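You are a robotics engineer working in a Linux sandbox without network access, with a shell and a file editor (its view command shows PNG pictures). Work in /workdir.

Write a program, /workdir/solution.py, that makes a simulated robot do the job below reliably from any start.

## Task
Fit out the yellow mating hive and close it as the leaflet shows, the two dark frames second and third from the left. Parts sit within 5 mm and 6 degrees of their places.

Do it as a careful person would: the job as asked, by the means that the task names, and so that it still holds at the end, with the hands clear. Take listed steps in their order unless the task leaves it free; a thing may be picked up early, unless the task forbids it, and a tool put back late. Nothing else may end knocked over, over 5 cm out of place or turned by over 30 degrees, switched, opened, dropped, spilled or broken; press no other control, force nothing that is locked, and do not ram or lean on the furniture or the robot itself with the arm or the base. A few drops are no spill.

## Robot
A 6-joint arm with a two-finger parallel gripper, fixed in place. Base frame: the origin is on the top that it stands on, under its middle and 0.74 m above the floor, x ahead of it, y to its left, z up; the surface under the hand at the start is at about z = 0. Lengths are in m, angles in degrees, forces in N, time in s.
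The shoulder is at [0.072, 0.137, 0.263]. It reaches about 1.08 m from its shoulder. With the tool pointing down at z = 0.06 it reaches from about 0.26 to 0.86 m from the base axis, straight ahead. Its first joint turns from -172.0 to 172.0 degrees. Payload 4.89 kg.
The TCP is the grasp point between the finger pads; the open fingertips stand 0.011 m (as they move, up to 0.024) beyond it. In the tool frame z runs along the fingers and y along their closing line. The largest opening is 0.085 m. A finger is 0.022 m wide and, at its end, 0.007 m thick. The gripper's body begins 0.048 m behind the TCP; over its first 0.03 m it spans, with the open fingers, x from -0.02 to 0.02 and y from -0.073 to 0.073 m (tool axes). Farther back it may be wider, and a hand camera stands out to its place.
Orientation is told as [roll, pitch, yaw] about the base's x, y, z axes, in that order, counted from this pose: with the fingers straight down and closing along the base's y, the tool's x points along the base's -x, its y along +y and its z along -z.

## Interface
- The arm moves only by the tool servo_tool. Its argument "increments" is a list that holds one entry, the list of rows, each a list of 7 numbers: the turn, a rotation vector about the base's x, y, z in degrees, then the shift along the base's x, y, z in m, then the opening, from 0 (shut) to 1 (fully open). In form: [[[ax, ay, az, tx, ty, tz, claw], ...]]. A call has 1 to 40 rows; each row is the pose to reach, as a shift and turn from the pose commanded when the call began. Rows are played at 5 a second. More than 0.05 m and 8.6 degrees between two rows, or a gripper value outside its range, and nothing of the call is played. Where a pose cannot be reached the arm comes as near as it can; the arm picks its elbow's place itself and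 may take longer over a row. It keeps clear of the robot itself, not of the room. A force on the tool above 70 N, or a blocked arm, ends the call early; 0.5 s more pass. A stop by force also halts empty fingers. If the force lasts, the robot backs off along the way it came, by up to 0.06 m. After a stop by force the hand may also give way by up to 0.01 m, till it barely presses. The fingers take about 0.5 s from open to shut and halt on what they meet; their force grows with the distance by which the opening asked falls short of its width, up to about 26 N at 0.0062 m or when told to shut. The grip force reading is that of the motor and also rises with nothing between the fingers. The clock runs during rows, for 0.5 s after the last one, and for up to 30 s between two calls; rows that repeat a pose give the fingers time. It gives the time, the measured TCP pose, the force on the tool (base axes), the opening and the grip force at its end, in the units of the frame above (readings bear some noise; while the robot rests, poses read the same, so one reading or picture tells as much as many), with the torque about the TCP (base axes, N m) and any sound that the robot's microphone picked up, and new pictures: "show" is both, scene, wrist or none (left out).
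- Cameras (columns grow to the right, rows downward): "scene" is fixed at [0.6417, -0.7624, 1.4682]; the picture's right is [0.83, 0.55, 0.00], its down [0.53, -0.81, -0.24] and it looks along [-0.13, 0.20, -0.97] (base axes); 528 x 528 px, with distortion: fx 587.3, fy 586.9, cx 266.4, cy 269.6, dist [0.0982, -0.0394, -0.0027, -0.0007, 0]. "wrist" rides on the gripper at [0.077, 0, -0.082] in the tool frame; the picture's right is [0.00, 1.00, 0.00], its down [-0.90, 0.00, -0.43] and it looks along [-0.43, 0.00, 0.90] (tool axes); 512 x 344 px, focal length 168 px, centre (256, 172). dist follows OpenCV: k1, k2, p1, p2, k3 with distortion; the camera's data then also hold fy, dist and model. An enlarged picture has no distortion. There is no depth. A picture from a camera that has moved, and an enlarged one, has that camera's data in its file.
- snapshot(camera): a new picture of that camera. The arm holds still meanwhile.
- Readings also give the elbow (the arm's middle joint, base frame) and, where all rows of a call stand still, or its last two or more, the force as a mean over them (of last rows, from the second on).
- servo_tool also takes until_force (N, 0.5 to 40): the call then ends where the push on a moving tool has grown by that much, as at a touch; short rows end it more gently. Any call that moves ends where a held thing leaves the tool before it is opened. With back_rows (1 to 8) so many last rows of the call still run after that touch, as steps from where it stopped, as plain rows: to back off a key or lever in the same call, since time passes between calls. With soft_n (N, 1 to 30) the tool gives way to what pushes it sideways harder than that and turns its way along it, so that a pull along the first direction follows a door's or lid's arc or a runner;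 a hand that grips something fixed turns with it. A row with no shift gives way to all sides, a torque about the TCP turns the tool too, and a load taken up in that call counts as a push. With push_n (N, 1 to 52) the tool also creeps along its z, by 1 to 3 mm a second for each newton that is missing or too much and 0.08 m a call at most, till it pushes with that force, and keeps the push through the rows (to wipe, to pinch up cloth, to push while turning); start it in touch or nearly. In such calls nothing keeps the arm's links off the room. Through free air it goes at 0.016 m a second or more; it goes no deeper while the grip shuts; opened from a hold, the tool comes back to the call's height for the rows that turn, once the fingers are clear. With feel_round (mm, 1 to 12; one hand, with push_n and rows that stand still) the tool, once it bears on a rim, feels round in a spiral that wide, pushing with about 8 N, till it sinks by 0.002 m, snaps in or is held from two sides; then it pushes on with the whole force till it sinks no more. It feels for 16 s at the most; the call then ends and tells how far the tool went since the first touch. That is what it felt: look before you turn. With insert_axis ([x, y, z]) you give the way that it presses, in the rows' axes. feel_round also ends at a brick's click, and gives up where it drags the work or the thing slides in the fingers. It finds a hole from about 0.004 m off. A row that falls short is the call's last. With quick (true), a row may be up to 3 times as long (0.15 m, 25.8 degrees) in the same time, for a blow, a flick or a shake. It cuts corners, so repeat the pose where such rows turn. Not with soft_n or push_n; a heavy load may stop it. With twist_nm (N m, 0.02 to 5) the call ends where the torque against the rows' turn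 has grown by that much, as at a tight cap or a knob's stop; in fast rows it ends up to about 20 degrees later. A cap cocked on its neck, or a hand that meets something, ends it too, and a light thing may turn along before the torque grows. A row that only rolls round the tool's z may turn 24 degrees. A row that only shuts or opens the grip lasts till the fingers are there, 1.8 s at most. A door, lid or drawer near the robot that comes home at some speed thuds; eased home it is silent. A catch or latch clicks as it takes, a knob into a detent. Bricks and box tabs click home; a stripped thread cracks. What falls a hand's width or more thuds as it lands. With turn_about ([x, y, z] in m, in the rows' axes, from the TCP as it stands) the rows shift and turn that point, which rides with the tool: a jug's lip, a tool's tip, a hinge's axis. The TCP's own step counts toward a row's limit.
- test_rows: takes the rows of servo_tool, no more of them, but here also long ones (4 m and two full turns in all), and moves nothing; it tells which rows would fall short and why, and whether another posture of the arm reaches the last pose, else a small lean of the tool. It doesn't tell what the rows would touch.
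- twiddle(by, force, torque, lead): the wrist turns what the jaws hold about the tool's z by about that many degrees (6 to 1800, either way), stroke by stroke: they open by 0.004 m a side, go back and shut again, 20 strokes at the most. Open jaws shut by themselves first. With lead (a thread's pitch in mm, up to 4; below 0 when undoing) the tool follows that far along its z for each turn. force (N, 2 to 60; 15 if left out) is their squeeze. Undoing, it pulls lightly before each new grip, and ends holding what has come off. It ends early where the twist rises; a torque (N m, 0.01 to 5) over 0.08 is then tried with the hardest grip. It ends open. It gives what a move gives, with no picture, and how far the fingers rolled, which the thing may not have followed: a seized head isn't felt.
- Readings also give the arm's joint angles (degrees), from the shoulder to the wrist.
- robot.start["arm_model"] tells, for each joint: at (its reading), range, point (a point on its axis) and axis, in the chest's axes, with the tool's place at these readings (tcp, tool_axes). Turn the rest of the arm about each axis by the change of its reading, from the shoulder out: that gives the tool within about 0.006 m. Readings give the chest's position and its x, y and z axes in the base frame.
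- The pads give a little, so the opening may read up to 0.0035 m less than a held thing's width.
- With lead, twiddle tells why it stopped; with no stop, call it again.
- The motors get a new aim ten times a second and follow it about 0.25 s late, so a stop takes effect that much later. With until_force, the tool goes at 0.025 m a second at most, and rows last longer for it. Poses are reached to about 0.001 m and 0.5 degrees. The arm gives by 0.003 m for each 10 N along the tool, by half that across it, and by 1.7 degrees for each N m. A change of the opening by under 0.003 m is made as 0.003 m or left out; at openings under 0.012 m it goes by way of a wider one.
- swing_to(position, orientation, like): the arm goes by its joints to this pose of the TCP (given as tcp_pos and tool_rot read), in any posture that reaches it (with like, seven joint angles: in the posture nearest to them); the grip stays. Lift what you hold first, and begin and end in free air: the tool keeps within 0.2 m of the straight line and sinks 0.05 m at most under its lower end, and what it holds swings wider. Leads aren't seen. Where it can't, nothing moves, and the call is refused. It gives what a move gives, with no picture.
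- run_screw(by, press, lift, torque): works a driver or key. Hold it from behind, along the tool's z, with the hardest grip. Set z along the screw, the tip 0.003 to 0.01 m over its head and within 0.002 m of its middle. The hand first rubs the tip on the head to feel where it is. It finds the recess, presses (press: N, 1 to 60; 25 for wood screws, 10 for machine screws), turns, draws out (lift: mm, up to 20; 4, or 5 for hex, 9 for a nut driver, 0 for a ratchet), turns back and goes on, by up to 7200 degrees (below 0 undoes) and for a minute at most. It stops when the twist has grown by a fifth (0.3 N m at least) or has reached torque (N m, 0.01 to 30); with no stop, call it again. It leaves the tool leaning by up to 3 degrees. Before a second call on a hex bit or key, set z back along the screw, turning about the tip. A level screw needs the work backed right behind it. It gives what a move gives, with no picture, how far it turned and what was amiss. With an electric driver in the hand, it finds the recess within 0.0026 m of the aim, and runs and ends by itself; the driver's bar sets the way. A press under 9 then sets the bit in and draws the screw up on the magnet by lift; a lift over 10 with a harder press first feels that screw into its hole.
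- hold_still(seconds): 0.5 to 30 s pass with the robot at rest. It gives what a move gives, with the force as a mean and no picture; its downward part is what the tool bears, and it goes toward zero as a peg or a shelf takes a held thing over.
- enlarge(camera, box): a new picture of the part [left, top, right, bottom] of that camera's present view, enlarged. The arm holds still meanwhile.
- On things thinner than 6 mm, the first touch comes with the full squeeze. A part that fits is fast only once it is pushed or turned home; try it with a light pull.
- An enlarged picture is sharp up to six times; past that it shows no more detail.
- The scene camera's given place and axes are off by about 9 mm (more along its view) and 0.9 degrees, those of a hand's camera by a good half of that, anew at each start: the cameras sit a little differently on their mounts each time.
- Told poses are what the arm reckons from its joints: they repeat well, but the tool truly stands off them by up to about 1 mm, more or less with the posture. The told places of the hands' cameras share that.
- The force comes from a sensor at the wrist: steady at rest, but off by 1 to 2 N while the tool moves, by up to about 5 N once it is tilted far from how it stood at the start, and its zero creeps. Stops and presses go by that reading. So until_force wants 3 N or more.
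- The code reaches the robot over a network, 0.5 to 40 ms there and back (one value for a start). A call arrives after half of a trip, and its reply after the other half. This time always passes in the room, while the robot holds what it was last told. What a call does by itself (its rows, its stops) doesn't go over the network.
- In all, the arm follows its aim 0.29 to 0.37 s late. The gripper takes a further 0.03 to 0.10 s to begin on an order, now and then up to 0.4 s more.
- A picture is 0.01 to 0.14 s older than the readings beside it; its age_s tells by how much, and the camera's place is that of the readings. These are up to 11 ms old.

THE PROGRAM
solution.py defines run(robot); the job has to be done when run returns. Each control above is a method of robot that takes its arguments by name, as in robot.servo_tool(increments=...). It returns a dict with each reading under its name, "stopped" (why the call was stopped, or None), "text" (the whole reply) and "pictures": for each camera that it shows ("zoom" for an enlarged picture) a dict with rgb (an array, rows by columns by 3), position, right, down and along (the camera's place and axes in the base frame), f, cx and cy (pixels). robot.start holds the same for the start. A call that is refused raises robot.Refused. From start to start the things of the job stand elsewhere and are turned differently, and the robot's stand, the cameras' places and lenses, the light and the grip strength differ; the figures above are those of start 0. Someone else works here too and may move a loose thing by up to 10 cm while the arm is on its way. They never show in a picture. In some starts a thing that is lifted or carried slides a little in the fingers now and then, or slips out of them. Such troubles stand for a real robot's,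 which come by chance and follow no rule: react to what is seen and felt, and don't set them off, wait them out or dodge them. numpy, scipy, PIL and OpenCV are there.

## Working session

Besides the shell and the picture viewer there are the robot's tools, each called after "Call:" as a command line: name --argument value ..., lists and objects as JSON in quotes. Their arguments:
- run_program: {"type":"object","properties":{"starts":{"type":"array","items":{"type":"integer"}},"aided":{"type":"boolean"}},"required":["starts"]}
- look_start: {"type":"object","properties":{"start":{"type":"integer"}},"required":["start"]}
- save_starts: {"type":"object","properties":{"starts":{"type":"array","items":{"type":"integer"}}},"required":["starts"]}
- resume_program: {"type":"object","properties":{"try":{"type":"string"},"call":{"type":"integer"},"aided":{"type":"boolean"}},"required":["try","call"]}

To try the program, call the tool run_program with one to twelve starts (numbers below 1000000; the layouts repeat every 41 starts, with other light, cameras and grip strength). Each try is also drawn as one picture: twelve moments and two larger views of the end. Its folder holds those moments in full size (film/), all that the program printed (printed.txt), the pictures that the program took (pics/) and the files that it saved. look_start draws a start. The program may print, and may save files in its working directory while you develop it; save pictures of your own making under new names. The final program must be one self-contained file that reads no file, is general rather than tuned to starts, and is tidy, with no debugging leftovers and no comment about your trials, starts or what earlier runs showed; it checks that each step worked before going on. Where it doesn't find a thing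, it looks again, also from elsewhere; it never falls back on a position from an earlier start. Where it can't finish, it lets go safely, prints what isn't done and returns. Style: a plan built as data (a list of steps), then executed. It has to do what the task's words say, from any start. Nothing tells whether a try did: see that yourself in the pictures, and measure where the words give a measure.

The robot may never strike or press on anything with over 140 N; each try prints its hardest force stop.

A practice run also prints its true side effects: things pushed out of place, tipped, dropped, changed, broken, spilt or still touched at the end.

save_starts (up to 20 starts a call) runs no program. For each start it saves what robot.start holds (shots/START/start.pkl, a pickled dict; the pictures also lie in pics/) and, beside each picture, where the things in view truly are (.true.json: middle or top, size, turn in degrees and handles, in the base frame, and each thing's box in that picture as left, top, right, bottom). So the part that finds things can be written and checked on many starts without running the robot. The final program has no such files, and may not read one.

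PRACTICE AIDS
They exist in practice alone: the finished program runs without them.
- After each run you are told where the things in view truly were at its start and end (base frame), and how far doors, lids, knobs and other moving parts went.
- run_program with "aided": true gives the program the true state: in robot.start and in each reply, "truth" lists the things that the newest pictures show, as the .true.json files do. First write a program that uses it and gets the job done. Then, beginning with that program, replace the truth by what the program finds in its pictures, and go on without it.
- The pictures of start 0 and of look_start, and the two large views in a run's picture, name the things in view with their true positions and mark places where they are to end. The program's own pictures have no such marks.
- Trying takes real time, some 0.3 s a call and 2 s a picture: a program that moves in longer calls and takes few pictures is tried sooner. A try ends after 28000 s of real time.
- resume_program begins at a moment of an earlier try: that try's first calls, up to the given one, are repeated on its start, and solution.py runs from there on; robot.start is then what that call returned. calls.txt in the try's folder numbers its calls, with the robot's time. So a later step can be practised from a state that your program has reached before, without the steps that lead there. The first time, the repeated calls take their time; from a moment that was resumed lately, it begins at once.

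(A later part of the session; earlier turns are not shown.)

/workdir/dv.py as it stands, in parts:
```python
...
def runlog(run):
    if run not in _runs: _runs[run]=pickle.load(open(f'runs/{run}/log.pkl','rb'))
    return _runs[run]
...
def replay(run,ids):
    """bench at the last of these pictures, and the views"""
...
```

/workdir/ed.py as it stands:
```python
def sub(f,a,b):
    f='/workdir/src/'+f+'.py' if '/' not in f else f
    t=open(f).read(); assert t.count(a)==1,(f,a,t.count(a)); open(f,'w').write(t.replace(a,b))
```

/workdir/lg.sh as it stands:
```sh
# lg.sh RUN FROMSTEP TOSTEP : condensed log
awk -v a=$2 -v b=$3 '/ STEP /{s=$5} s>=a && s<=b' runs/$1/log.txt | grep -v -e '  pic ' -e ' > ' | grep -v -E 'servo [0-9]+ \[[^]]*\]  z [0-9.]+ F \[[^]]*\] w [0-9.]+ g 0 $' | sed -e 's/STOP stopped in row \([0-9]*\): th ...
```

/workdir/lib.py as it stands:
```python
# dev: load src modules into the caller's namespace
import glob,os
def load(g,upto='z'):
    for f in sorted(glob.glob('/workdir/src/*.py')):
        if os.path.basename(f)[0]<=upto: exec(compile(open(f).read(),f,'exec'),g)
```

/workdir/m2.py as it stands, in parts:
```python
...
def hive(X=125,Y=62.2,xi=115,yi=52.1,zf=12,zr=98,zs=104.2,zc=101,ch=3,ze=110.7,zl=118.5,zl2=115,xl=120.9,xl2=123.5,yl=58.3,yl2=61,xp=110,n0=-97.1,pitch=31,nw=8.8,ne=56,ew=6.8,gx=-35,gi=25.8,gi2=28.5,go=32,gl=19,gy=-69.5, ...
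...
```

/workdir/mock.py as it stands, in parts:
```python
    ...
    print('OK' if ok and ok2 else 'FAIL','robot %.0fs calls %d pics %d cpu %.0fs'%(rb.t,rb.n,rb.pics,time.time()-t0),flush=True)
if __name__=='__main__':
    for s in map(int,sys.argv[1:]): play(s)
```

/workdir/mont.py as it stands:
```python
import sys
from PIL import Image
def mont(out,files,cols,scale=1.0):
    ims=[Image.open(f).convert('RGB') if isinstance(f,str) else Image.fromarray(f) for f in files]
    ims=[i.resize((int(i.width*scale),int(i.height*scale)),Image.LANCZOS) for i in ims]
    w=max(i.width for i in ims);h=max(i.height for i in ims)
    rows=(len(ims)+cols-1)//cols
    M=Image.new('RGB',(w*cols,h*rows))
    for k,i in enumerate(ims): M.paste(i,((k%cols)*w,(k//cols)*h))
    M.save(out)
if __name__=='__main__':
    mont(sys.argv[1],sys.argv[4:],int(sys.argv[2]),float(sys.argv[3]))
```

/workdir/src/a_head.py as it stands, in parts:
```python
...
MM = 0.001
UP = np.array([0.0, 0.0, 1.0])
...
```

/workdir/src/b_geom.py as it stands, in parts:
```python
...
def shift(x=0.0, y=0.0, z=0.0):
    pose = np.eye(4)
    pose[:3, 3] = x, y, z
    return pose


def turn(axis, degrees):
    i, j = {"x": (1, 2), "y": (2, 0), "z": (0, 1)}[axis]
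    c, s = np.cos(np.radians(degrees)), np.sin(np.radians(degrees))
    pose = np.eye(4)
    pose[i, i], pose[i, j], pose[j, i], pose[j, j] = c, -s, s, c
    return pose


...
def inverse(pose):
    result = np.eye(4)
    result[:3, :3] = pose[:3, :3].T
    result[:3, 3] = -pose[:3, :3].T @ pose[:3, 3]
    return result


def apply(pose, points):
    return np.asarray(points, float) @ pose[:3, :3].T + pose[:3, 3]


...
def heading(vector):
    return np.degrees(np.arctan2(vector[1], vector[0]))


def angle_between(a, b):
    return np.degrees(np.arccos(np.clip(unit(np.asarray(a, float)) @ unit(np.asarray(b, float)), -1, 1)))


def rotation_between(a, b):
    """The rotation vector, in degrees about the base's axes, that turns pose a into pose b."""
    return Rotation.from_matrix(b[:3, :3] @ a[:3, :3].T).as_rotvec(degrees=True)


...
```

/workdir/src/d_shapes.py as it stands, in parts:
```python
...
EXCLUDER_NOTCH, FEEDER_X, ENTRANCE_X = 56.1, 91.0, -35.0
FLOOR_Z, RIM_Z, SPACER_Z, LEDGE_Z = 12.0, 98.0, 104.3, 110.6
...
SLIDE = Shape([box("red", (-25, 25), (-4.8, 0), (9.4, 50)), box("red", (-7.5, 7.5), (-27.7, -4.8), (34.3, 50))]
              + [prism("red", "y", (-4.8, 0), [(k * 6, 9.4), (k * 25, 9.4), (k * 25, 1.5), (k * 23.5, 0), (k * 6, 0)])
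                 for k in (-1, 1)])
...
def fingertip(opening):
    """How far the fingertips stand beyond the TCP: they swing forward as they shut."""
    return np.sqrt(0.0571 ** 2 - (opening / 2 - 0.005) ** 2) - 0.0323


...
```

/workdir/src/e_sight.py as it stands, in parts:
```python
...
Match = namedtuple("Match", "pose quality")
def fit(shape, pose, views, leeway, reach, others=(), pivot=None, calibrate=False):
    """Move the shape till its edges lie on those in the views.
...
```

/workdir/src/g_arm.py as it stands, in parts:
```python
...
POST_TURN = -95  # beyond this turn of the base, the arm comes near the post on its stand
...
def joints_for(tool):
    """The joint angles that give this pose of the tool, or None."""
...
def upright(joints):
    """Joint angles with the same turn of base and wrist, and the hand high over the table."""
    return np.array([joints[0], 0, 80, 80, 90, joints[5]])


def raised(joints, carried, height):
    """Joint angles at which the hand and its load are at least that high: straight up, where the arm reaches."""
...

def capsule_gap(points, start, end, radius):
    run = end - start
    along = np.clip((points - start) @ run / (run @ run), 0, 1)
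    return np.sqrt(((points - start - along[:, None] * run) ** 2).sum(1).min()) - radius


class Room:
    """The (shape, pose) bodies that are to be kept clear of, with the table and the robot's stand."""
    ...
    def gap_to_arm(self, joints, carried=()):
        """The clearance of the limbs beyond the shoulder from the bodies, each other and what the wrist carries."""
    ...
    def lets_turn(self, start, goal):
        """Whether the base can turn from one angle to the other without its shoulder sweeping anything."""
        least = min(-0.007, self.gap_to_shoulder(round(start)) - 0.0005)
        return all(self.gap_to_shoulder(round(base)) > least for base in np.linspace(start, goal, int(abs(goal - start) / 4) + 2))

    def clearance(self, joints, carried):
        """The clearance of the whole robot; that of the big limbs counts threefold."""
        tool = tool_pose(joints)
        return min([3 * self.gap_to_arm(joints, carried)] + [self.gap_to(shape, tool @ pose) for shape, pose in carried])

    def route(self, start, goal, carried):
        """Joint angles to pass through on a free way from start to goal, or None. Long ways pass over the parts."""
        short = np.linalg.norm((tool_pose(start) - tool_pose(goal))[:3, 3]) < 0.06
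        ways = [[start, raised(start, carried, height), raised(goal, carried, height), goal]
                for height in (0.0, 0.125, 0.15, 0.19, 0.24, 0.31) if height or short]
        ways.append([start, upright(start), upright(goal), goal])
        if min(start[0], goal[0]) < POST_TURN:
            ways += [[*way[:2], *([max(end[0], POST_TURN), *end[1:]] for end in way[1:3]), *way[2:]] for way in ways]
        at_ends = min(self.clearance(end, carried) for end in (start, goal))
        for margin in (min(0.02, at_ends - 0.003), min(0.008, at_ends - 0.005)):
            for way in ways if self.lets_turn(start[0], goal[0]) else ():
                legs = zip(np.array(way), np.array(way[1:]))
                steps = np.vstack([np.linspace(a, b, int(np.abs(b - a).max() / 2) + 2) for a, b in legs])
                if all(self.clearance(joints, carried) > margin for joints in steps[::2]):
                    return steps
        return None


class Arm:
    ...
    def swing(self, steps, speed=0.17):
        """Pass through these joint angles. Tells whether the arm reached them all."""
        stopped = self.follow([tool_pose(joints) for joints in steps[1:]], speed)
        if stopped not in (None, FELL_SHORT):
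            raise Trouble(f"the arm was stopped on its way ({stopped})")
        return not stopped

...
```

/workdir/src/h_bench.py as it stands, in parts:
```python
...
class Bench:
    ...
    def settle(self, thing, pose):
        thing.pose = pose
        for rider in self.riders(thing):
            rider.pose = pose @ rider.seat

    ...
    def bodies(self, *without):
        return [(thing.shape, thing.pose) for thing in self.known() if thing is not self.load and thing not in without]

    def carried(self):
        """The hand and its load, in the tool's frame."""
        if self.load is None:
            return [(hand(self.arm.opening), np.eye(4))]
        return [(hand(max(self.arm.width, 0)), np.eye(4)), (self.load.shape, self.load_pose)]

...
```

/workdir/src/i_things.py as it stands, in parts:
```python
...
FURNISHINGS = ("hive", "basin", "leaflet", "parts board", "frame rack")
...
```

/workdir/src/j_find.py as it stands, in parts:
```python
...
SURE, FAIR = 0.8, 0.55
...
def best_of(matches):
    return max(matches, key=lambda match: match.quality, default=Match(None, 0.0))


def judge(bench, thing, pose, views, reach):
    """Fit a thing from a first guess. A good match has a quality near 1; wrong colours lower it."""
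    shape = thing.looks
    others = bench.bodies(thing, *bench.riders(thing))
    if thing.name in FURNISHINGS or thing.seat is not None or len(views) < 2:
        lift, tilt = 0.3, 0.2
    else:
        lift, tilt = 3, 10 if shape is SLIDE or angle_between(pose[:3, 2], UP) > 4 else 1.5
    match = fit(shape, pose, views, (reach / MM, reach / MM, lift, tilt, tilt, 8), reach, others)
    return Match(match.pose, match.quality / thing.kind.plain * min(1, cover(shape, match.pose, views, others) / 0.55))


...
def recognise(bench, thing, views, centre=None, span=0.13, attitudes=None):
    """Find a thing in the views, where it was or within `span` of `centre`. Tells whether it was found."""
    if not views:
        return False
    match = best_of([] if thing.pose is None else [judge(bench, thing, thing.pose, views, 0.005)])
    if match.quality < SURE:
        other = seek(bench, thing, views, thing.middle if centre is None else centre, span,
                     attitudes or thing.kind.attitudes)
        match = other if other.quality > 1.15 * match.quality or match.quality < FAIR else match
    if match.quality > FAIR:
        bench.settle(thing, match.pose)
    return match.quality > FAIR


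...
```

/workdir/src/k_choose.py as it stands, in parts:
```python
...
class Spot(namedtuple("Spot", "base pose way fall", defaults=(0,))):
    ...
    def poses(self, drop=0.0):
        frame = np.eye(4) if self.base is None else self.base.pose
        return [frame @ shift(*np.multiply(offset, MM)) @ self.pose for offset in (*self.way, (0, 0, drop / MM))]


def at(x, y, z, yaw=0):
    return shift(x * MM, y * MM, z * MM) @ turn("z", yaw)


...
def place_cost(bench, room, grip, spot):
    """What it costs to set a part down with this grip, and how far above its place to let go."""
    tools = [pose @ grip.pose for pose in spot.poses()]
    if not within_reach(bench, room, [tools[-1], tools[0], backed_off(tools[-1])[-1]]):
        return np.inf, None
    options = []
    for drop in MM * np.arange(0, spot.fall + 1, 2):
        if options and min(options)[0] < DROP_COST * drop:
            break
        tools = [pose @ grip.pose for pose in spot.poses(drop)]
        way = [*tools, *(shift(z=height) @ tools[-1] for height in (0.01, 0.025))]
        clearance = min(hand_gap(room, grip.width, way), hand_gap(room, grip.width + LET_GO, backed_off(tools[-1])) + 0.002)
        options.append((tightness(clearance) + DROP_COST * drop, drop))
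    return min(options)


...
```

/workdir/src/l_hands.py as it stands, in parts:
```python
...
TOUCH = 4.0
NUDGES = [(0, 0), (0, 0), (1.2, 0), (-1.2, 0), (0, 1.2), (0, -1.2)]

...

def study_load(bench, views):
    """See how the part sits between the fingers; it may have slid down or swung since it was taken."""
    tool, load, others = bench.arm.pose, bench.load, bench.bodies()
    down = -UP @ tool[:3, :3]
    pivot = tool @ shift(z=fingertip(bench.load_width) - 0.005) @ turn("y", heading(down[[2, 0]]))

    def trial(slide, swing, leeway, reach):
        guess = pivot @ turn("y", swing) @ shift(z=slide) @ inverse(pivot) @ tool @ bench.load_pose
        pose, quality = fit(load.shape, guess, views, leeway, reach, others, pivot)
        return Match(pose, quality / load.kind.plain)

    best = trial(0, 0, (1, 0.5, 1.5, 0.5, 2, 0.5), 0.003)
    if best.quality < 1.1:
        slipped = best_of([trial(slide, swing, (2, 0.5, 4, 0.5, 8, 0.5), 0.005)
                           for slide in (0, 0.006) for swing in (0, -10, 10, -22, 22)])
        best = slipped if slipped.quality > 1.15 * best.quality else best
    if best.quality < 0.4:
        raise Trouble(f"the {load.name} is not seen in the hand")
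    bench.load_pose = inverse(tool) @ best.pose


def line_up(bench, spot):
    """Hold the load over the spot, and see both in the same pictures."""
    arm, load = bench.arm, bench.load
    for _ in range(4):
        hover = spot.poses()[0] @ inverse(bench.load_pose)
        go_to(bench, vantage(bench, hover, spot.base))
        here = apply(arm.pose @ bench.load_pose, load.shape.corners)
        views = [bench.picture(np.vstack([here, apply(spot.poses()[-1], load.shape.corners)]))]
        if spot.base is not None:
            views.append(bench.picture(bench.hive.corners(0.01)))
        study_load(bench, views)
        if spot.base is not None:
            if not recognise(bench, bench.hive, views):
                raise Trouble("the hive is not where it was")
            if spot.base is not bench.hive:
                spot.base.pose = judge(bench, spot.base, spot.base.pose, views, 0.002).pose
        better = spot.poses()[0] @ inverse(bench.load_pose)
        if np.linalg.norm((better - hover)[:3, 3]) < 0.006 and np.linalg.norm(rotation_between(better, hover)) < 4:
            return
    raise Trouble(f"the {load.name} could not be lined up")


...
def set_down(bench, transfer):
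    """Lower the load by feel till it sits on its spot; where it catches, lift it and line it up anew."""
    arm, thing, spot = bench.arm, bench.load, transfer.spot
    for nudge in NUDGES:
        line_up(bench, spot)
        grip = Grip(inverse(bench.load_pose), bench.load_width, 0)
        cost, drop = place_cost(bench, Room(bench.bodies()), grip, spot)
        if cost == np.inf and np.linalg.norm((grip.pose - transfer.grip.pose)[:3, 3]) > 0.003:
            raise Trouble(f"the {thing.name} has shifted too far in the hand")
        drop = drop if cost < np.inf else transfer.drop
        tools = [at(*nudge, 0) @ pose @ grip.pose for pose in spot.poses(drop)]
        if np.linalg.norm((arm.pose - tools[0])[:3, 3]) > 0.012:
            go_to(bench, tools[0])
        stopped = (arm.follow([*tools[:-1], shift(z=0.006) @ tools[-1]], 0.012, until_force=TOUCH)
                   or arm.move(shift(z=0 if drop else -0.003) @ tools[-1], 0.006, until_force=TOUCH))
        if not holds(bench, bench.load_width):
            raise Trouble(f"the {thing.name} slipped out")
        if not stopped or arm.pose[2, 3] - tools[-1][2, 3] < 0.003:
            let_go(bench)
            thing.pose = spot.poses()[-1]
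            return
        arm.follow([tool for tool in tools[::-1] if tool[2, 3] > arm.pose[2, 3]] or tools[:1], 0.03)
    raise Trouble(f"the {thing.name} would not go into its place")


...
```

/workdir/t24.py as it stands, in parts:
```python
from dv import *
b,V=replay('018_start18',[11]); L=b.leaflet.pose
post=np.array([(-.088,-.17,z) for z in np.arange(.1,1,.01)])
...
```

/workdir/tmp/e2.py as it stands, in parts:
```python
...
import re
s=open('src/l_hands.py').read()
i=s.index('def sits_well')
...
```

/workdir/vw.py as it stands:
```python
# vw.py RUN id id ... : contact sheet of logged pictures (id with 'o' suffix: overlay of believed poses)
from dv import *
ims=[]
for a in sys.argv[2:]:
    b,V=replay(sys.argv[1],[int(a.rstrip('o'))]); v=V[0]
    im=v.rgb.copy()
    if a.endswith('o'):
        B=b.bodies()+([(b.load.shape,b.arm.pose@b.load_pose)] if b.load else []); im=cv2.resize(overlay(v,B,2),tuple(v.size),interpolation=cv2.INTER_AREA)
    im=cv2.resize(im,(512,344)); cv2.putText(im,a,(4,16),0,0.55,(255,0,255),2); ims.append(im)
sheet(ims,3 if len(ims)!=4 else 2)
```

View /workdir/tmp/a.png

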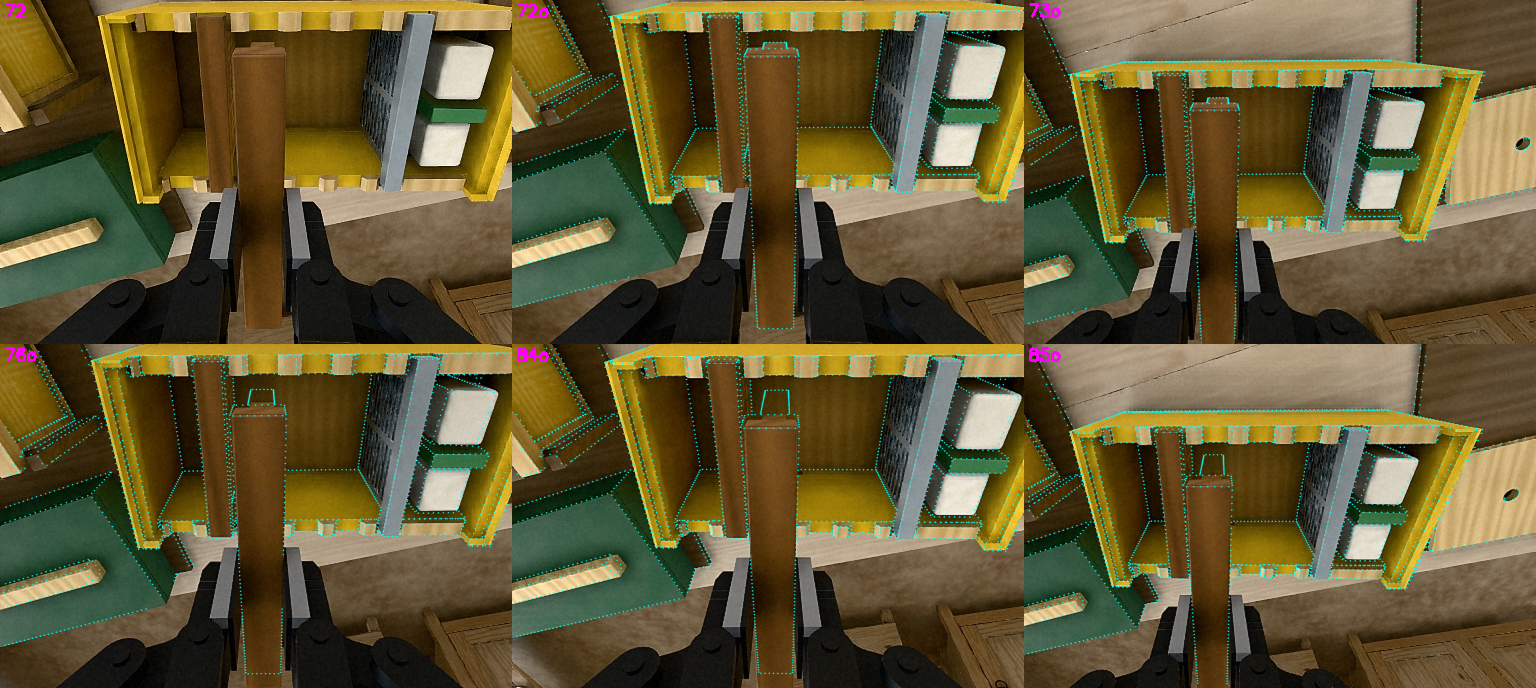

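```bash
cd /workdir && cat > t33.py <<'E'
from dv import *
import dv
def cases(runs):
  for run in runs:
    L=runlog(run)[0]
    for i,l in enumerate(L):
        S=l['state']
        if S['load'] is None or (i and L[i-1]['state']['load'] is not None): continue
        ids=[i]+[i+1]*(i+1<len(L) and np.allclose(L[i+1]['state']['tool'],S['tool']))
        b,V=replay(run,ids); name=b.load.name; m=apply(b.arm.pose@b.load_pose,b.load.shape.middle)
        ts=[t for t in l['truth'].get(name,[]) if t['n']>=S['n']-1]
        if ts: yield run,i,b,V,min(ts,key=lambda t:np.linalg.norm(m-t['centre']))
def sl(bench,views,sw,lat):
    tool, load, others = bench.arm.pose, bench.load, bench.bodies()
    down = -UP @ tool[:3, :3]
    pivot = tool @ shift(z=fingertip(bench.load_width) - 0.005) @ turn("y", heading(down[[2, 0]]))
    def trial(slide, swing, leeway, reach):
        guess = pivot @ turn("y", swing) @ shift(z=slide) @ inverse(pivot) @ tool @ bench.load_pose
        pose, quality = fit(load.shape, guess, views, leeway, reach, others, pivot)
        return Match(pose, quality / load.kind.plain)
    M=[trial(s,0,(lat,lat,2*lat,sw,sw,sw),0.002) for s in (0,0.004,0.008)]
    b=M[0]
    o=best_of(M[1:]); 
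    return (o if o.quality>1.1*b.quality else b)
if __name__=='__main__':
  R=['020_start0','020_start1','020_start2','020_start3','020_start5','018_start13','018_start1','018_start18']
  opts=[(0.03,0.15),(0.1,0.3),(0.03,0.5),(0.3,0.5)]; E={}
  for run,i,b,V,t in cases(R[int(sys.argv[1])::2]):
    lp=b.load_pose.copy(); T=b.arm.pose; row=[]
    for o in opts:
      for pert in (0,0.005):
        b.load_pose=inverse(T)@shift(z=pert)@T@lp
        m=sl(b,V,*o); d=(apply(m.pose,b.load.shape.middle)-t['centre'])@T[:3,:3]*1e3
        row.append([*d,np.linalg.norm(rotation_between(m.pose,T@lp)),m.quality])
    d=(apply(T@lp,b.load.shape.middle)-t['centre'])@T[:3,:3]*1e3; row.append([*d,0,0])
    E[run,i,b.load.name]=np.array(row)
  pickle.dump(E,open(f'tmp/E{sys.argv[1]}.pkl','wb'))
E
export OMP_NUM_THREADS=1; time (python t33.py 0 & python t33.py 1; wait); cat > t34.py <<'E'
import pickle,numpy as np
np.set_printoptions(precision=1,suppress=True,linewidth=200)
E={**pickle.load(open('tmp/E0.pkl','rb')),**pickle.load(open('tmp/E1.pkl','rb'))}
for n in sorted({k[2] for k in E}):
    A=np.array([v for k,v in E.items() if k[2]==n]); print(n,len(A))
    print('   rms xy',np.sqrt((A[:,:,:2]**2).sum(2).mean(0)),'max',np.linalg.norm(A[:,:,:2],axis=2).max(0)); print('   z max',np.abs(A[:,:,2]).max(0),'rot max',A[:,:,3].max(0),'q min',A[:,:2,4].min(0))
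E
python t34.py
```

```text
candy block 16
   rms xy [1.3 1.3 1.5 1.5 1.6 1.5 1.5 1.4 1.3] max [2.3 2.2 2.3 2.6 2.7 2.5 2.6 2.3 2.7]
   z max [2.4 4.4 2.5 3.2 2.6 2.5 2.5 2.4 1.9] rot max [0.1 0.1 0.4 0.4 0.  0.  0.9 0.9 0. ] q min [0.6 0.6]
cork 5
   rms xy [0.9 1.  1.1 1.3 1.3 1.4 1.2 1.4 0.9] max [1.4 1.4 1.8 2.2 2.1 2.3 2.1 2.3 1.3]
   z max [1.1 1.6 1.  1.4 0.9 1.8 0.9 1.8 0.9] rot max [0.  0.  0.  0.  0.  0.  0.1 0.2 0. ] q min [0.3 0.4]
crown board 4
   rms xy [1.  1.  1.1 1.1 1.2 1.2 1.1 1.1 1.1] max [1.4 1.4 1.2 1.3 1.4 1.4 1.3 1.3 1.7]
   z max [1.2 0.4 0.7 0.4 0.5 0.7 0.5 0.7 5.1] rot max [0.  0.  0.2 0.2 0.  0.  0.5 0.4 0. ] q min [0.8 0.7]
dark frame 9
   rms xy [1.6 1.5 1.6 1.6 1.6 1.6 1.6 1.6 1.5] max [2.6 2.6 2.6 2.6 2.6 2.6 2.7 2.6 2.6]
   z max [2.1 4.5 1.8 1.5 1.8 1.6 1.8 1.6 2.3] rot max [0.  0.  0.1 0.1 0.  0.  0.3 0.3 0. ] q min [0.7 0.7]
entrance slide 21
   rms xy [1.1 1.2 1.3 1.4 1.4 1.4 1.4 1.4 1. ] max [2.1 2.2 2.4 2.7 2.4 2.5 2.4 2.5 1.7]
   z max [2.3 3.6 1.9 2.2 1.6 2.4 1.5 1.6 2.3] rot max [0.  0.  0.1 0.2 0.  0.  0.8 0.8 0. ] q min [0.6 0.6]
excluder 5
   rms xy [1.2 1.2 1.3 1.3 1.4 1.3 1.4 1.3 1.1] max [1.9 1.9 1.9 1.9 2.  1.8 2.  1.7 1.9]
   z max [1.3 2.4 1.2 1.9 0.7 1.3 0.7 1.6 1.3] rot max [0.  0.  0.3 0.3 0.  0.  0.8 0.7 0. ] q min [1.3 1.3]
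feeder 8
   rms xy [1.  1.1 1.2 1.2 1.2 1.2 1.2 1.2 1.2] max [2.1 2.  2.3 2.2 2.4 2.3 2.3 2.4 1.8]
   z max [0.9 4.1 0.7 1.3 0.6 0.9 0.6 0.9 1. ] rot max [0.  0.  0.2 0.2 0.  0.  0.7 0.7 0. ] q min [0.5 0.6]
pale frame 12
   rms xy [1.3 1.4 1.4 1.4 1.5 1.5 1.5 1.5 1.3] max [2.  2.1 2.3 2.3 2.4 2.3 2.5 2.4 1.9]
   z max [1.4 2.1 1.3 1.3 1.5 2.9 1.6 2.7 4.3] rot max [0.  0.  0.3 0.3 0.  0.  0.6 0.6 0. ] q min [1. 1.]
queen cage 4
   rms xy [1.  1.1 1.1 1.2 1.1 1.1 1.1 1.2 1. ] max [1.3 1.5 1.5 1.7 1.6 1.6 1.6 1.7 1.6]
   z max [1.1 1.6 0.9 2.4 0.5 1.5 0.6 1.6 1. ] rot max [0.  0.  0.2 0.2 0.  0.  0.7 0.8 0. ] q min [1. 1.]
roof 4
   rms xy [1.1 1.1 1.1 1.2 1.2 1.2 1.2 1.2 1. ] max [1.4 1.4 1.4 1.4 1.5 1.5 1.5 1.4 1.5]
   z max [2.  1.8 2.  1.6 2.  1.9 1.9 1.7 1.8] rot max [0.1 0.1 0.2 0.3 0.  0.  0.4 0.4 0. ] q min [0.6 0.6]
real	1m41.463s
user	2m44.931s
sys	0m0.868s
```

```bash
cd /workdir && awk '$1>=150 && $1<=168' runs/020_start3/log.txt | grep -v ' pic ' | sed -e 's/STOP stopped in row \([0-9]*\): the force on the tool changed.*got/TOUCH\1/' -e 's/  */ /g' | cut -c1-150; echo; bash lg.sh 020_start18 3 3 | grep -v 'recognise hive' | head -14 | cut -c1-160; echo; bash lg.sh 020_start5 7 7 | grep -v 'recognise hive' | head -30 | cut -c1-160;  echo; bash lg.sh 020_start0 7 7 | head -9 | cut -c1-160
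```

```text
 151 379 551 servo 16 [56 92 6] z 226.2 F [-0.6 -0.1 -0.9] w 33.1 g 0 
 152 379 552 recognise candy block [55, 56] True q [0.96] [664 219 52] err[-0.6 0.1 -0.7] dyaw 1.0 tilt 0.3/0.0 0s
 152 379 553 transfer candy block to feeder final cost 3.8 lean 0,0 width 28.4 open 52.4 rise 30 drop 6 grip [-0.0 0.0 104.8] 1s
 152 379 553 > take candy block
 153 384 556 servo 14 [-43 -26 -49] z 176.8 F [0.0 0.1 -0.1] w 52.1 g 0 
 154 384 557 recognise candy block [57] True q [1.10] [664 219 52] err[-0.7 -0.0 -0.9] dyaw 0.3 tilt 0.3/0.0 0s
 155 388 559 servo 18 [-0 1 -65] {'until_force': 4.0} z 111.9 F [-0.3 0.1 0.2] w 52.1 g 0 
 156 389 561 servo 3 [0 0 0] z 112.1 F [-0.1 0.1 0.1] w 28.8 g 44 
 157 392 564 servo 8 [0 0 30] {'until_force': 12} z 141.7 F [-0.3 0.0 -1.6] w 28.8 g 44 
 157 392 564 > set_down 
 157 392 564 > line_up 
 158 395 567 servo 14 [-123 -143 96] z 237.3 F [0.2 0.6 -2.0] w 28.8 g 43 
 160 395 568 load candy block [58, 59] q [0.77] moved [-0.6 -0.0 1.4] [-0.5 -0.1 0.0] err[0.6 -1.3 -2.0] dyaw -0.1 tilt 0.6/1.0
 160 395 568 recognise hive [58, 59] True q [1.30] [513 -20 61] err[-0.6 -0.2 1.6] dyaw -0.3 tilt 0.1/0.0 0s
 161 404 578 servo 40 [-0 1 -89] {'until_force': 4.0} z 148.3 F [0.2 -0.3 -1.2] w 28.8 g 44 
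 162 406 580 servo 6 [-0 -0 -12] {'until_force': 4.0} z 136.1 F [0.4 -0.2 -1.4] w 28.8 g 44 
 163 408 582 servo 7 [-0 0 -6] {'until_force': 4.0} z 129.9 F [0.3 -0.3 -1.5] w 28.8 g 44 
 163 408 582 > let_go 
 164 410 584 servo 3 [0 0 0] z 129.9 F [0.2 -0.1 0.1] w 33.1 g 0 
 165 413 587 servo 15 [1 0 65] {'until_force': 8} z 194.5 F [-0.2 0.4 -1.0] w 33.1 g 0 
 166 413 587 MOVED hive [2 4 0] yaw 48.0 47.0 tilt 0 since 160
 166 413 587 MOVED entrance slide [2 4 0] yaw 48.0 47.0 tilt 3 since 160
 166 413 587 MOVED feeder [2 4 0] yaw -133.0 -133.0 tilt 0 since 160
 166 413 587 sits_well candy block True q [0.83] off [2.3] 0.7 err[-1.2 -0.2 -0.5] dyaw -0.4 tilt 0.2/0.0
 166 413 587 STEP 7 hang the excluder beside the feeder
 166 413 587 > locate excluder
 167 417 590 servo 12 [-215 -267 42] z 236.7 F [-0.3 0.6 -1.9] w 33.1 g 0 

 56 150 318 STEP 3 put the entrance slide in its guides
 62 174 337 recognise entrance slide [22, 23, 24] True q [1.21] [775 302 33] err[-11.1 7.9 19.0] dyaw 179.9 tilt 53.1/54.0 0s
 62 174 337 transfer entrance slide to hive final cost 1.6 lean 23,30 width 15.0 open 29.0 rise 30 drop 0 grip [0.0 -27.4 59.2] 0s
 64 178 341 recognise entrance slide [25] True q [1.27] [775 302 33] err[-10.8 7.7 18.9] dyaw 179.9 tilt 53.1/54.0 0s
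 65 183 344 servo 17 [-21 14 -60] u4.0 z 64.0 F [1.8 0.4 1.6] w 28.8 g 0 
 66 184 346 servo 3 [0 0 0] z 64.0 F [1.7 0.2 1.5] w 0.0 g 34 
 66 184 346 TROUBLE the fingers missed the entrance slide
 67 188 349 servo 14 [21 -14 60] u8 z 123.6 F [0.9 1.1 0.4] w 0.0 g 34 
 68 191 352 servo 13 [-122 -303 166] z 290.4 F [1.4 -0.2 0.3] w 0.0 g 35 
 70 196 359 servo 19 [-64 -183 -0] z 290.3 F [0.7 1.3 0.8] w 0.0 g 35 
 72 200 365 servo 13 [111 332 -55] z 235.8 F [-0.1 0.5 0.4] w 0.0 g 35 
 74 204 370 servo 16 [74 164 4] z 239.7 F [0.7 -1.0 0.2] w 0.0 g 35 
 76 208 375 servo 15 [-114 -40 0] z 240.4 F [-0.4 -0.6 -1.2] w 0.0 g 34 
 77 208 377 recognise candy block [28, 29, 30] True q [0.62 1.22 1.22 1.06] [736 192 52] err[0.5 0.1 -1.1] dyaw -0.1 tilt 0.2/0.0 1s

 156 379 570 STEP 7 hang the excluder beside the feeder
 160 386 576 recognise excluder [60, 61] True q [1.34] [307 -156 58] err[-1.5 -2.7 0.7] dyaw 0.4 tilt 3.3/0.0 0s
 160 386 577 transfer excluder to hive final cost 3.0 lean 3,0 width 12.0 open 26.0 rise 110 drop 4 grip [-0.0 0.0 107.8] 0s
 162 391 580 recognise excluder [62] True q [1.50] [308 -156 58] err[-1.4 -2.5 0.6] dyaw 0.1 tilt 3.3/0.0 0s
 163 395 582 servo 17 [-3 -3 -65] u4.0 z 118.6 F [-0.3 0.1 -0.3] w 25.9 g 0 
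 164 396 584 servo 3 [0 0 0] z 118.8 F [0.4 0.6 0.1] w 12.5 g 39 
 165 398 586 servo 27 [0 0 110] u12 z 142.1 F [-0.3 0.4 -0.7] w 0.0 g 29 STOP stopped in row 6: the held thing left the tool; the commanded pose is now the meas
 165 398 586 TROUBLE the excluder did not come up
 166 401 590 servo 14 [2 3 65] u8 z 207.2 F [-0.2 0.3 -0.3] w 0.0 g 29 
 167 404 592 servo 9 [172 139 84] z 290.5 F [-1.4 -0.6 -1.0] w 0.0 g 29 
 169 409 598 servo 21 [178 122 1] z 291.5 F [0.7 0.2 -0.3] w 0.0 g 29 
 170 410 598 servo 1 [0 0 0] z 291.6 F [0.6 0.1 -0.1] w 0.0 g 29 
 172 414 603 servo 12 [-274 -196 2] z 294.0 F [0.3 0.4 0.1] w 0.0 g 30 
 174 418 608 servo 17 [-68 -98 9] z 303.4 F [0.1 0.3 -0.7] w 0.0 g 29 
 176 422 612 servo 18 [49 121 -12] z 290.9 F [0.2 0.3 0.0] w 0.0 g 29 
 177 422 613 recognise pale frame [65, 66, 67] True q [1.22] [340 -121 61] err[-0.7 -0.4 0.6] dyaw 0.4 tilt 0.0/0.0 0s
 177 422 613 recognise pale frame [65, 66, 67] True q [1.16] [404 -57 60] err[-1.2 -0.4 0.3] dyaw 0.0 tilt 0.3/0.0 0s
 177 422 613 recognise pale frame [65, 66, 67] True q [1.27] [244 -218 60] err[-1.6 -0.7 0.1] dyaw 0.1 tilt 0.5/0.0 0s
 177 422 613 recognise dark frame [65, 66, 67] True q [1.36] [277 -186 61] err[0.1 -0.5 0.6] dyaw 0.2 tilt 0.4/0.0 0s
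 177 422 613 recognise dark frame [65, 66, 67] True q [1.45] [371 -90 60] err[-1.7 -0.8 0.2] dyaw 0.2 tilt 1.0/0.0 0s
 178 426 617 servo 11 [-2 -94 -45] z 245.6 F [0.7 0.5 0.0] w 0.0 g 30 
 180 430 622 servo 20 [-22 72 -8] z 237.4 F [0.4 0.0 -0.1] w 0.0 g 30 
 181 430 623 recognise excluder [68, 69] True q [1.18] [306 -155 58] err[-2.2 -2.8 0.6] dyaw 0.5 tilt 3.4/0.0 0s
 181 430 623 transfer excluder to hive final cost 3.4 lean 11,11 width 12.0 open 26.0 rise 110 drop 4 grip [0.0 -2.9 107.5] 0s
 183 433 625 recognise excluder [70] True q [1.55] [305 -154 58] err[-2.6 -2.0 0.5] dyaw 0.1 tilt 3.4/0.0 0s
 184 437 628 servo 17 [-12 7 -64] u4.0 z 117.1 F [0.2 0.3 -0.1] w 25.9 g 0 
 185 438 630 servo 3 [0 0 0] z 117.4 F [0.4 0.8 0.6] w 12.0 g 39 
 186 444 638 servo 26 [0 0 110] u12 z 227.4 F [0.5 0.1 -1.1] w 12.0 g 39 
 187 449 646 servo 20 [292 266 -2] z 225.7 F [-0.1 0.1 -0.6] w 12.0 g 38 
 189 449 647 load excluder [71, 72] q [0.77] moved [-1.9 -0.0 1.5] [0.0 -0.7 0.2] err[-0.1 -2.4 -1.6] dyaw -0.0 tilt 1.0/2.0

 256 611 813 STEP 7 hang the excluder beside the feeder
 260 619 819 recognise excluder [94, 95] True q [1.42] [126 -329 56] err[0.8 1.0 -0.8] dyaw 0.1 tilt 0.3/0.0 0s
 260 619 819 transfer excluder to hive final cost 2.1 lean 11,11 width 12.0 open 26.0 rise 110 drop 4 grip [-0.0 2.9 107.5] 0s
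 262 622 822 recognise excluder [96] True q [1.47] [125 -329 56] err[0.5 1.2 -0.8] dyaw -0.0 tilt 0.3/0.0 0s
 263 626 825 servo 17 [-2 -14 -63] u4.0 z 117.0 F [-0.4 -0.6 1.0] w 26.5 g 0 
 264 628 826 servo 3 [0 0 0] z 117.1 F [-0.5 -0.7 1.2] w 12.0 g 26 
 265 634 833 servo 27 [0 0 110] u12 z 227.0 F [-0.4 -0.5 0.3] w 12.0 g 26 
 266 639 838 servo 20 [396 47 -2] z 224.9 F [-0.3 0.1 0.8] w 0.0 g 19 STOP stopped in row 20: the held thing left the tool; the commanded pose is now the measur
 266 639 838 TROUBLE the arm was stopped on its way (stopped in row 20: the held thing left the tool; the commanded pose is now the measured one)
```

```bash
cd /workdir && awk '$1>=85 && $1<=92' runs/020_start1/log.txt | sed -e 's/  */ /g' | cut -c1-170; awk '$1>=189 && $1<=241' runs/020_start5/log.txt | grep -E 'TOUCH|STOP|load|TROUBLE|recover|MOVED' | sed -e 's/STOP stopped in row \([0-9]*\): the force on the tool changed.*got/TOUCH\1/' -e 's/  */ /g' | cut -c1-150; cat > t35.py <<'E'
from dv import *
L=runlog('020_start1')[0]
i=[i for i,l in enumerate(L) if l['state']['load'] is not None and l['state']['n']>91][0]
b,V=replay('020_start1',[i]); T=shift(z=-0.07)@b.arm.pose; start=joints_for(T); print(start)
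room=Room(b.bodies()); carried=b.carried()
goal=joints_for(b.hive.pose@at(ENTRANCE_X,-73.6,FLOOR_Z+48)@inverse(b.load_pose)); print(goal,[room.clearance(j,carried) for j in (start,goal)],room.lets_turn(start[0],goal[0]))
for h in (0.125,0.19,0.31):
    way=[start, raised(start, carried, h), raised(goal, carried, h), goal]; print(np.round(way[1]),np.round(way[2]))
    for a,c in zip(way,way[1:]): print('   ',[(round(1e3*room.gap_to_arm(j,carried)),round(1e3*room.clearance(j,carried))) for j in np.linspace(a,c,8)])
E
python t35.py
```

```text
 85 225 411 servo 14 [109 26 -8] z 165.0 F [-0.8 0.2 -0.8] w 54.8 g 0 
 86 225 411 pic 29 zoom 3.6 eye [683 149 228]
 86 225 411 recognise entrance slide [27, 28, 29] True q [1.19] [561 220 7] err[-0.1 2.0 0.6] dyaw -0.5 tilt 53.4/54.0 0s
 86 225 415 transfer entrance slide to hive final cost 5.4 lean 63,10 width 15.0 open 29.0 rise 30 drop 0 grip [0.0 -21.3 61.5] 4s
 86 225 415 > take entrance slide
 87 233 421 servo 17 [-3 61 -114] z 50.8 F [-3.4 -0.7 -0.1] w 28.9 g 0 
 88 233 422 pic 30 zoom 3.0 eye [653 311 156]
 88 233 422 recognise entrance slide [30] True q [1.23] [561 221 7] err[0.1 2.6 0.5] dyaw -0.5 tilt 53.6/54.0 0s
 89 237 426 servo 17 [-42 -40 -29] {'until_force': 4.0} z 22.6 F [-3.4 -0.3 -0.2] w 28.9 g 0 
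 90 239 427 servo 3 [0 0 0] z 22.6 F [-3.8 -0.2 0.1] w 15.9 g 33 
 91 241 430 servo 8 [0 0 30] {'until_force': 12} z 52.7 F [-3.6 -0.2 -1.1] w 15.9 g 34 
 91 241 430 > set_down 
 91 241 430 > line_up 
 91 241 431 TROUBLE no free way was found for the arm
 91 241 431 > recover 
 91 241 431 > set_down 
 91 241 431 > line_up 
 92 244 434 servo 8 [-0 -0 69] z 122.4 F [-3.4 -0.4 -0.7] w 15.9 g 34 
 189 449 647 load excluder [71, 72] q [0.77] moved [-1.9 -0.0 1.5] [0.0 -0.7 0.2] err[-0.1 -2.4 -1.6] dyaw -0.0 tilt 1.0/2.0
 190 453 652 servo 40 [0 1 -88] {'until_force': 4.0} z 206.3 F [0.3 0.0 0.3] w 12.0 g 39 TOUCH14
 194 456 657 load excluder [73, 74] q [0.73] moved [-0.7 0.1 0.6] [0.1 -0.6 0.0] err[0.5 -2.7 -2.1] dyaw 0.5 tilt 0.7/2.0
 195 460 661 servo 40 [0 -1 -92] {'until_force': 4.0} z 205.9 F [-0.1 -0.3 -0.1] w 12.0 g 39 TOUCH13
 199 463 666 load excluder [75, 76] q [0.69] moved [-0.3 0.0 0.4] [0.1 -0.4 -0.0] err[0.7 -2.8 -2.7] dyaw 0.0 tilt 0.5/2.0
 200 467 672 servo 40 [1 1 -91] {'until_force': 4.0} z 205.0 F [0.5 -0.1 0.2] w 12.0 g 39 TOUCH14
 204 470 677 load excluder [77, 78] q [0.69] moved [-0.0 0.0 -0.1] [0.1 -0.0 -0.1] err[0.1 -2.1 -3.4] dyaw -0.4 tilt 0.2/3.0
 205 474 682 servo 40 [-1 -1 -91] {'until_force': 4.0} z 205.3 F [0.4 0.0 -0.1] w 12.0 g 38 TOUCH13
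 209 477 687 load excluder [79, 80] q [0.69] moved [-0.8 0.0 0.7] [0.0 -0.9 0.2] err[0.9 -3.2 -4.0] dyaw -0.5 tilt 0.5/3.0
 210 481 692 servo 40 [-0 1 -90] {'until_force': 4.0} z 204.7 F [0.4 -0.5 0.9] w 12.0 g 39 TOUCH14
 214 484 697 load excluder [81, 82] q [0.78] moved [-1.0 -0.2 0.8] [0.0 -1.3 0.2] err[1.6 -3.4 -5.3] dyaw -0.8 tilt 1.2/4.0
 215 488 703 servo 40 [1 -2 -89] {'until_force': 4.0} z 203.0 F [0.5 -0.6 0.3] w 12.0 g 39 TOUCH16
 216 490 705 TROUBLE the excluder would not go into its place
 216 490 705 > recover 
 218 495 712 load excluder [83] q [0.76] moved [0.4 0.1 -0.1] [0.0 0.1 0.0] err[2.1 -2.6 -5.0] dyaw 0.1 tilt 3.2/5.0
 219 499 716 servo 40 [0 0 -92] {'until_force': 4.0} z 196.0 F [0.7 -0.1 0.3] w 12.0 g 39 TOUCH14
 222 502 721 load excluder [84] q [0.78] moved [-0.1 -0.2 0.0] [0.0 0.1 -0.0] err[2.3 -2.8 -4.7] dyaw 0.0 tilt 3.5/5.0
 223 505 725 servo 40 [-0 -0 -94] {'until_force': 4.0} z 196.4 F [0.9 -0.2 0.3] w 12.0 g 39 TOUCH14
 226 509 729 load excluder [85] q [0.77] moved [0.4 0.3 -0.3] [0.0 0.2 -0.0] err[2.1 -2.6 -4.7] dyaw -0.5 tilt 3.5/5.0
 227 512 734 servo 40 [1 -0 -92] {'until_force': 4.0} z 196.2 F [0.8 0.0 0.7] w 12.0 g 39 TOUCH14
 230 515 738 load excluder [86] q [0.80] moved [0.1 0.4 0.2] [0.0 0.2 -0.0] err[1.3 -2.9 -5.1] dyaw 0.1 tilt 3.5/5.0
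 231 519 743 servo 40 [-2 0 -94] {'until_force': 4.0} z 196.4 F [1.6 -0.2 0.5] w 12.0 g 39 TOUCH14
 234 522 748 load excluder [87] q [0.78] moved [-0.4 -0.5 0.2] [0.0 -0.1 0.0] err[2.4 -3.1 -5.1] dyaw 0.0 tilt 3.2/4.0
 235 526 752 servo 40 [0 1 -93] {'until_force': 4.0} z 196.4 F [0.9 -0.2 0.7] w 12.0 g 39 TOUCH14
 238 529 757 load excluder [88] q [0.77] moved [0.4 -0.0 0.1] [0.0 0.3 -0.0] err[2.1 -3.2 -5.0] dyaw 0.0 tilt 3.2/5.0
 239 532 762 servo 40 [0 -2 -94] {'until_force': 4.0} z 195.6 F [0.7 0.1 0.4] w 12.0 g 38 TOUCH14
 240 534 764 TROUBLE the excluder would not go into its place
[ 20.377  65.193  54.331  58.164 111.423 -11.431]
[-16.697  11.488 137.13  157.792  85.636 155.518] [np.float64(0.026721903757831143), np.float64(0.011200000000000099)] True
[ 20.  58.  53.  50. 111. -11.] [-17.   2. 134. 145.  86. 156.]
    [(25, 27), (26, 30), (28, 30), (29, 30), (30, 30), (30, 30), (30, 30), (29, 30)]
    [(29, 30), (30, 30), (30, 8), (30, -3), (30, 0), (30, -1), (30, 6), (30, 20)]
    [(30, 20), (30, 10), (30, 10), (30, 10), (30, 10), (30, 10), (30, 10), (30, 11)]
[ 20.  55.  50.  43. 111. -11.] [-17.  -6. 128. 132.  86. 156.]
    [(25, 27), (27, 30), (29, 30), (30, 30), (29, 30), (27, 30), (25, 30), (23, 30)]
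    [(23, 30), (30, 30), (30, 30), (30, 30), (30, 30), (30, 30), (30, 30), (30, 30)]
    [(30, 30), (30, 30), (30, 30), (30, 27), (30, 8), (30, 6), (30, 8), (30, 11)]
[ 20.  52.  37.  28. 111. -11.] [-17. -13. 115. 112.  86. 156.]
    [(25, 27), (27, 30), (29, 30), (25, 30), (21, 30), (17, 30), (12, 30), (7, 20)]
    [(7, 20), (30, 30), (30, 30), (30, 30), (30, 30), (30, 30), (30, 30), (30, 30)]
    [(30, 30), (30, 30), (30, 30), (30, 30), (30, 30), (30, 18), (30, 0), (30, 11)]
```

```bash
cd /workdir && python vw.py 020_start5 69 70 71 69o 70o 71o
```

```text
(no output)
```

View /workdir/tmp/a.png

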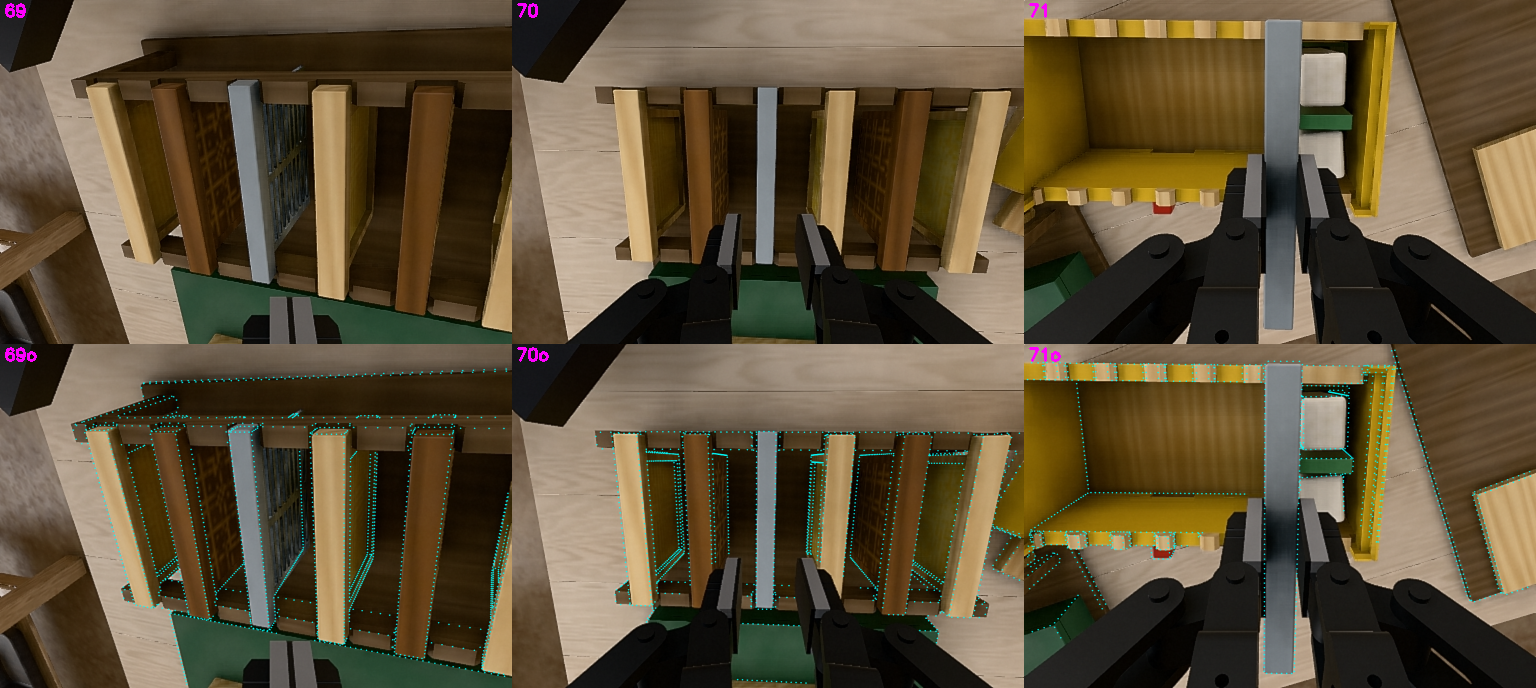

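```bash
cd /workdir && cat > tmp/e3.py <<'E'
from ed import sub
# --- straight climbs
sub('g_arm','''def capsule_gap(''','''def climb(joints, carried, height):
    return [joints] + [raised(joints, carried, level) for level in np.arange(height, 0, -0.04)[::-1]]


def capsule_gap(''')
sub('g_arm','''        ways = [[start, raised(start, carried, height), raised(goal, carried, height), goal]
                for height in (0.0, 0.125, 0.15, 0.19, 0.24, 0.31) if height or short]
        ways.append([start, upright(start), upright(goal), goal])
        if min(start[0], goal[0]) < POST_TURN:
            ways += [[*way[:2], *([max(end[0], POST_TURN), *end[1:]] for end in way[1:3]), *way[2:]] for way in ways]
''','''        halves = [[climb(end, carried, height) for end in (start, goal)]
                  for height in (0.0, 0.125, 0.15, 0.19, 0.24, 0.31) if height or short]
        halves += [[climb(end, carried, height) + [upright(end)] for end in (start, goal)] for height in (0.0, 0.15)]
        if min(start[0], goal[0]) < POST_TURN:
            halves += [[half + [[max(half[-1][0], POST_TURN), *half[-1][1:]]] for half in pair] for pair in halves]
        ways = [up + down[::-1] for up, down in halves]
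''')
sub('g_arm','''np.linspace(a, b, int(np.abs(b - a).max() / 2) + 2) for a, b in legs])
                if all(self.clearance(joints, carried) > margin for joints in steps[::2]):''','''[start], *(np.linspace(a, b, int(np.ceil(np.abs(b - a).max() / 3)) + 1)[1:] for a, b in legs)])
                if all(self.clearance(joints, carried) > margin for joints in steps):''')
sub('g_arm','np.vstack([[start], *(np.linspace','np.vstack([start, *(np.linspace')
sub('g_arm','for joints in steps[1:]], speed)','for joints in steps[1:]] or [self.pose], speed)')
# --- load
s=open('src/l_hands.py').read()
i=s.index('def study_load'); j=s.index('def line_up')
s=s[:i]+'''def study_load(bench, views):
    """See how the part sits between the fingers. It may have slid down; a swing is believed only if it is plain."""
    tool, load, others = bench.arm.pose, bench.load, bench.bodies()
    down = -UP @ tool[:3, :3]
    pivot = tool @ shift(z=fingertip(bench.load_width) - 0.005) @ turn("y", heading(down[[2, 0]]))

    def trial(slide, swing, leeway, reach):
        guess = pivot @ turn("y", swing) @ shift(z=slide) @ inverse(pivot) @ tool @ bench.load_pose
        pose, quality = fit(load.shape, guess, views, leeway, reach, others, pivot)
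        return Match(pose, quality / load.kind.plain)

    best, *slid = [trial(slide, 0, (0.3, 0.3, 0.6, 0.1, 0.1, 0.1), 0.002) for slide in (0, 0.004, 0.008)]
    best = preferred(best, best_of(slid), 1.1)
    if best.quality < SURE:
        swung = [trial(slide, swing, (1, 0.5, 2, 0.1, 2, 0.1), 0.005) for slide in (0, 0.006) for swing in (-8, 8, -20, 20)]
        best = preferred(best, best_of(swung), 1.4)
    if best.quality > 0.3:
        bench.load_pose = inverse(tool) @ best.pose


'''+s[j:]
open('src/l_hands.py','w').write(s)
sub('l_hands','NUDGES = [(0, 0), (0, 0), (1.2, 0), (-1.2, 0), (0, 1.2), (0, -1.2)]','NUDGES = [(0, 0), (0, 0), (2.5, 0), (-2.5, 0), (0, 2), (0, -2), (5, 0), (-5, 0)]  # mm, across and along the closing line')
sub('l_hands','''        tools = [at(*nudge, 0) @ pose @ grip.pose for pose in spot.poses(drop)]
''','''        tools = [pose @ grip.pose for pose in spot.poses(drop)]
        aside = apply(turn("z", heading(tools[-1][:3, 1]) - 90), (*nudge, 0)) * MM
        tools = [shift(*aside) @ tool for tool in tools[:-1]] + [shift(*aside / 2) @ tools[-1]]
''')
# --- sight
sub('j_find','''def judge(bench, thing, pose, views, reach):
    """Fit a thing from a first guess. A good match has a quality near 1; wrong colours lower it."""
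''','''def preferred(likely, unlikely, factor):
    """The likely match, unless the other is better by that factor."""
    return unlikely if unlikely.quality > factor * likely.quality else likely


def judge(bench, thing, pose, views, reach, level=False):
    """Fit a thing from a first guess. A good match has a quality near 1; wrong colours lower it."""
''')
sub('j_find','''    if thing.name in FURNISHINGS or thing.seat is not None or len(views) < 2:
        lift, tilt = 0.3, 0.2
''','''    if thing.name in FURNISHINGS or thing.seat is not None or len(views) < 2:
        lift, tilt = 0.3, 0.1
    elif level:
        middle = apply(pose, shape.middle)
        lift, tilt, pose = 3, 0.02, shift(*middle) @ turn("z", heading(pose[:3, 0])) @ shift(*-shape.middle)
''')
sub('j_find','''        match = other if other.quality > 1.15 * match.quality or match.quality < FAIR else match
    if match.quality > FAIR:
        bench.settle(thing, match.pose)
    return match.quality > FAIR
''','''        match = preferred(match, other, 1.15 if match.quality > FAIR else 1)
    if match.quality < FAIR:
        return False
    if thing.shape is SLIDE:
        match = best_of([match] + [judge(bench, thing, match.pose @ mirror, views, 0.003) for mirror in thing.kind.mirrors])
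    elif 0.3 < angle_between(match.pose[:3, 2], UP) < 8:
        match = preferred(judge(bench, thing, match.pose, views, 0.004, level=True), match, 1.15)
    bench.settle(thing, match.pose)
    return True
''')
E
python tmp/e3.py; grep -n "Match\b" src/*.py | head -30; python vw.py 020_start18 22 23 24 22o 23o 25
```

```text
src/e_sight.py:119:Match = namedtuple("Match", "pose quality")
src/e_sight.py:168:    return Match(pose, found / (expected + 5))
src/j_find.py:10:    return max(matches, key=lambda match: match.quality, default=Match(None, 0.0))
src/j_find.py:30:    return Match(match.pose, match.quality / thing.kind.plain * min(1, cover(shape, match.pose, views, others) / 0.55))
src/j_find.py:44:        return Match(pose, min(quality, 1) * 0.4 if any(overlap(thing.shape, pose, *body) for body in solid) else quality)
src/l_hands.py:58:        return Match(pose, quality / load.kind.plain)
```

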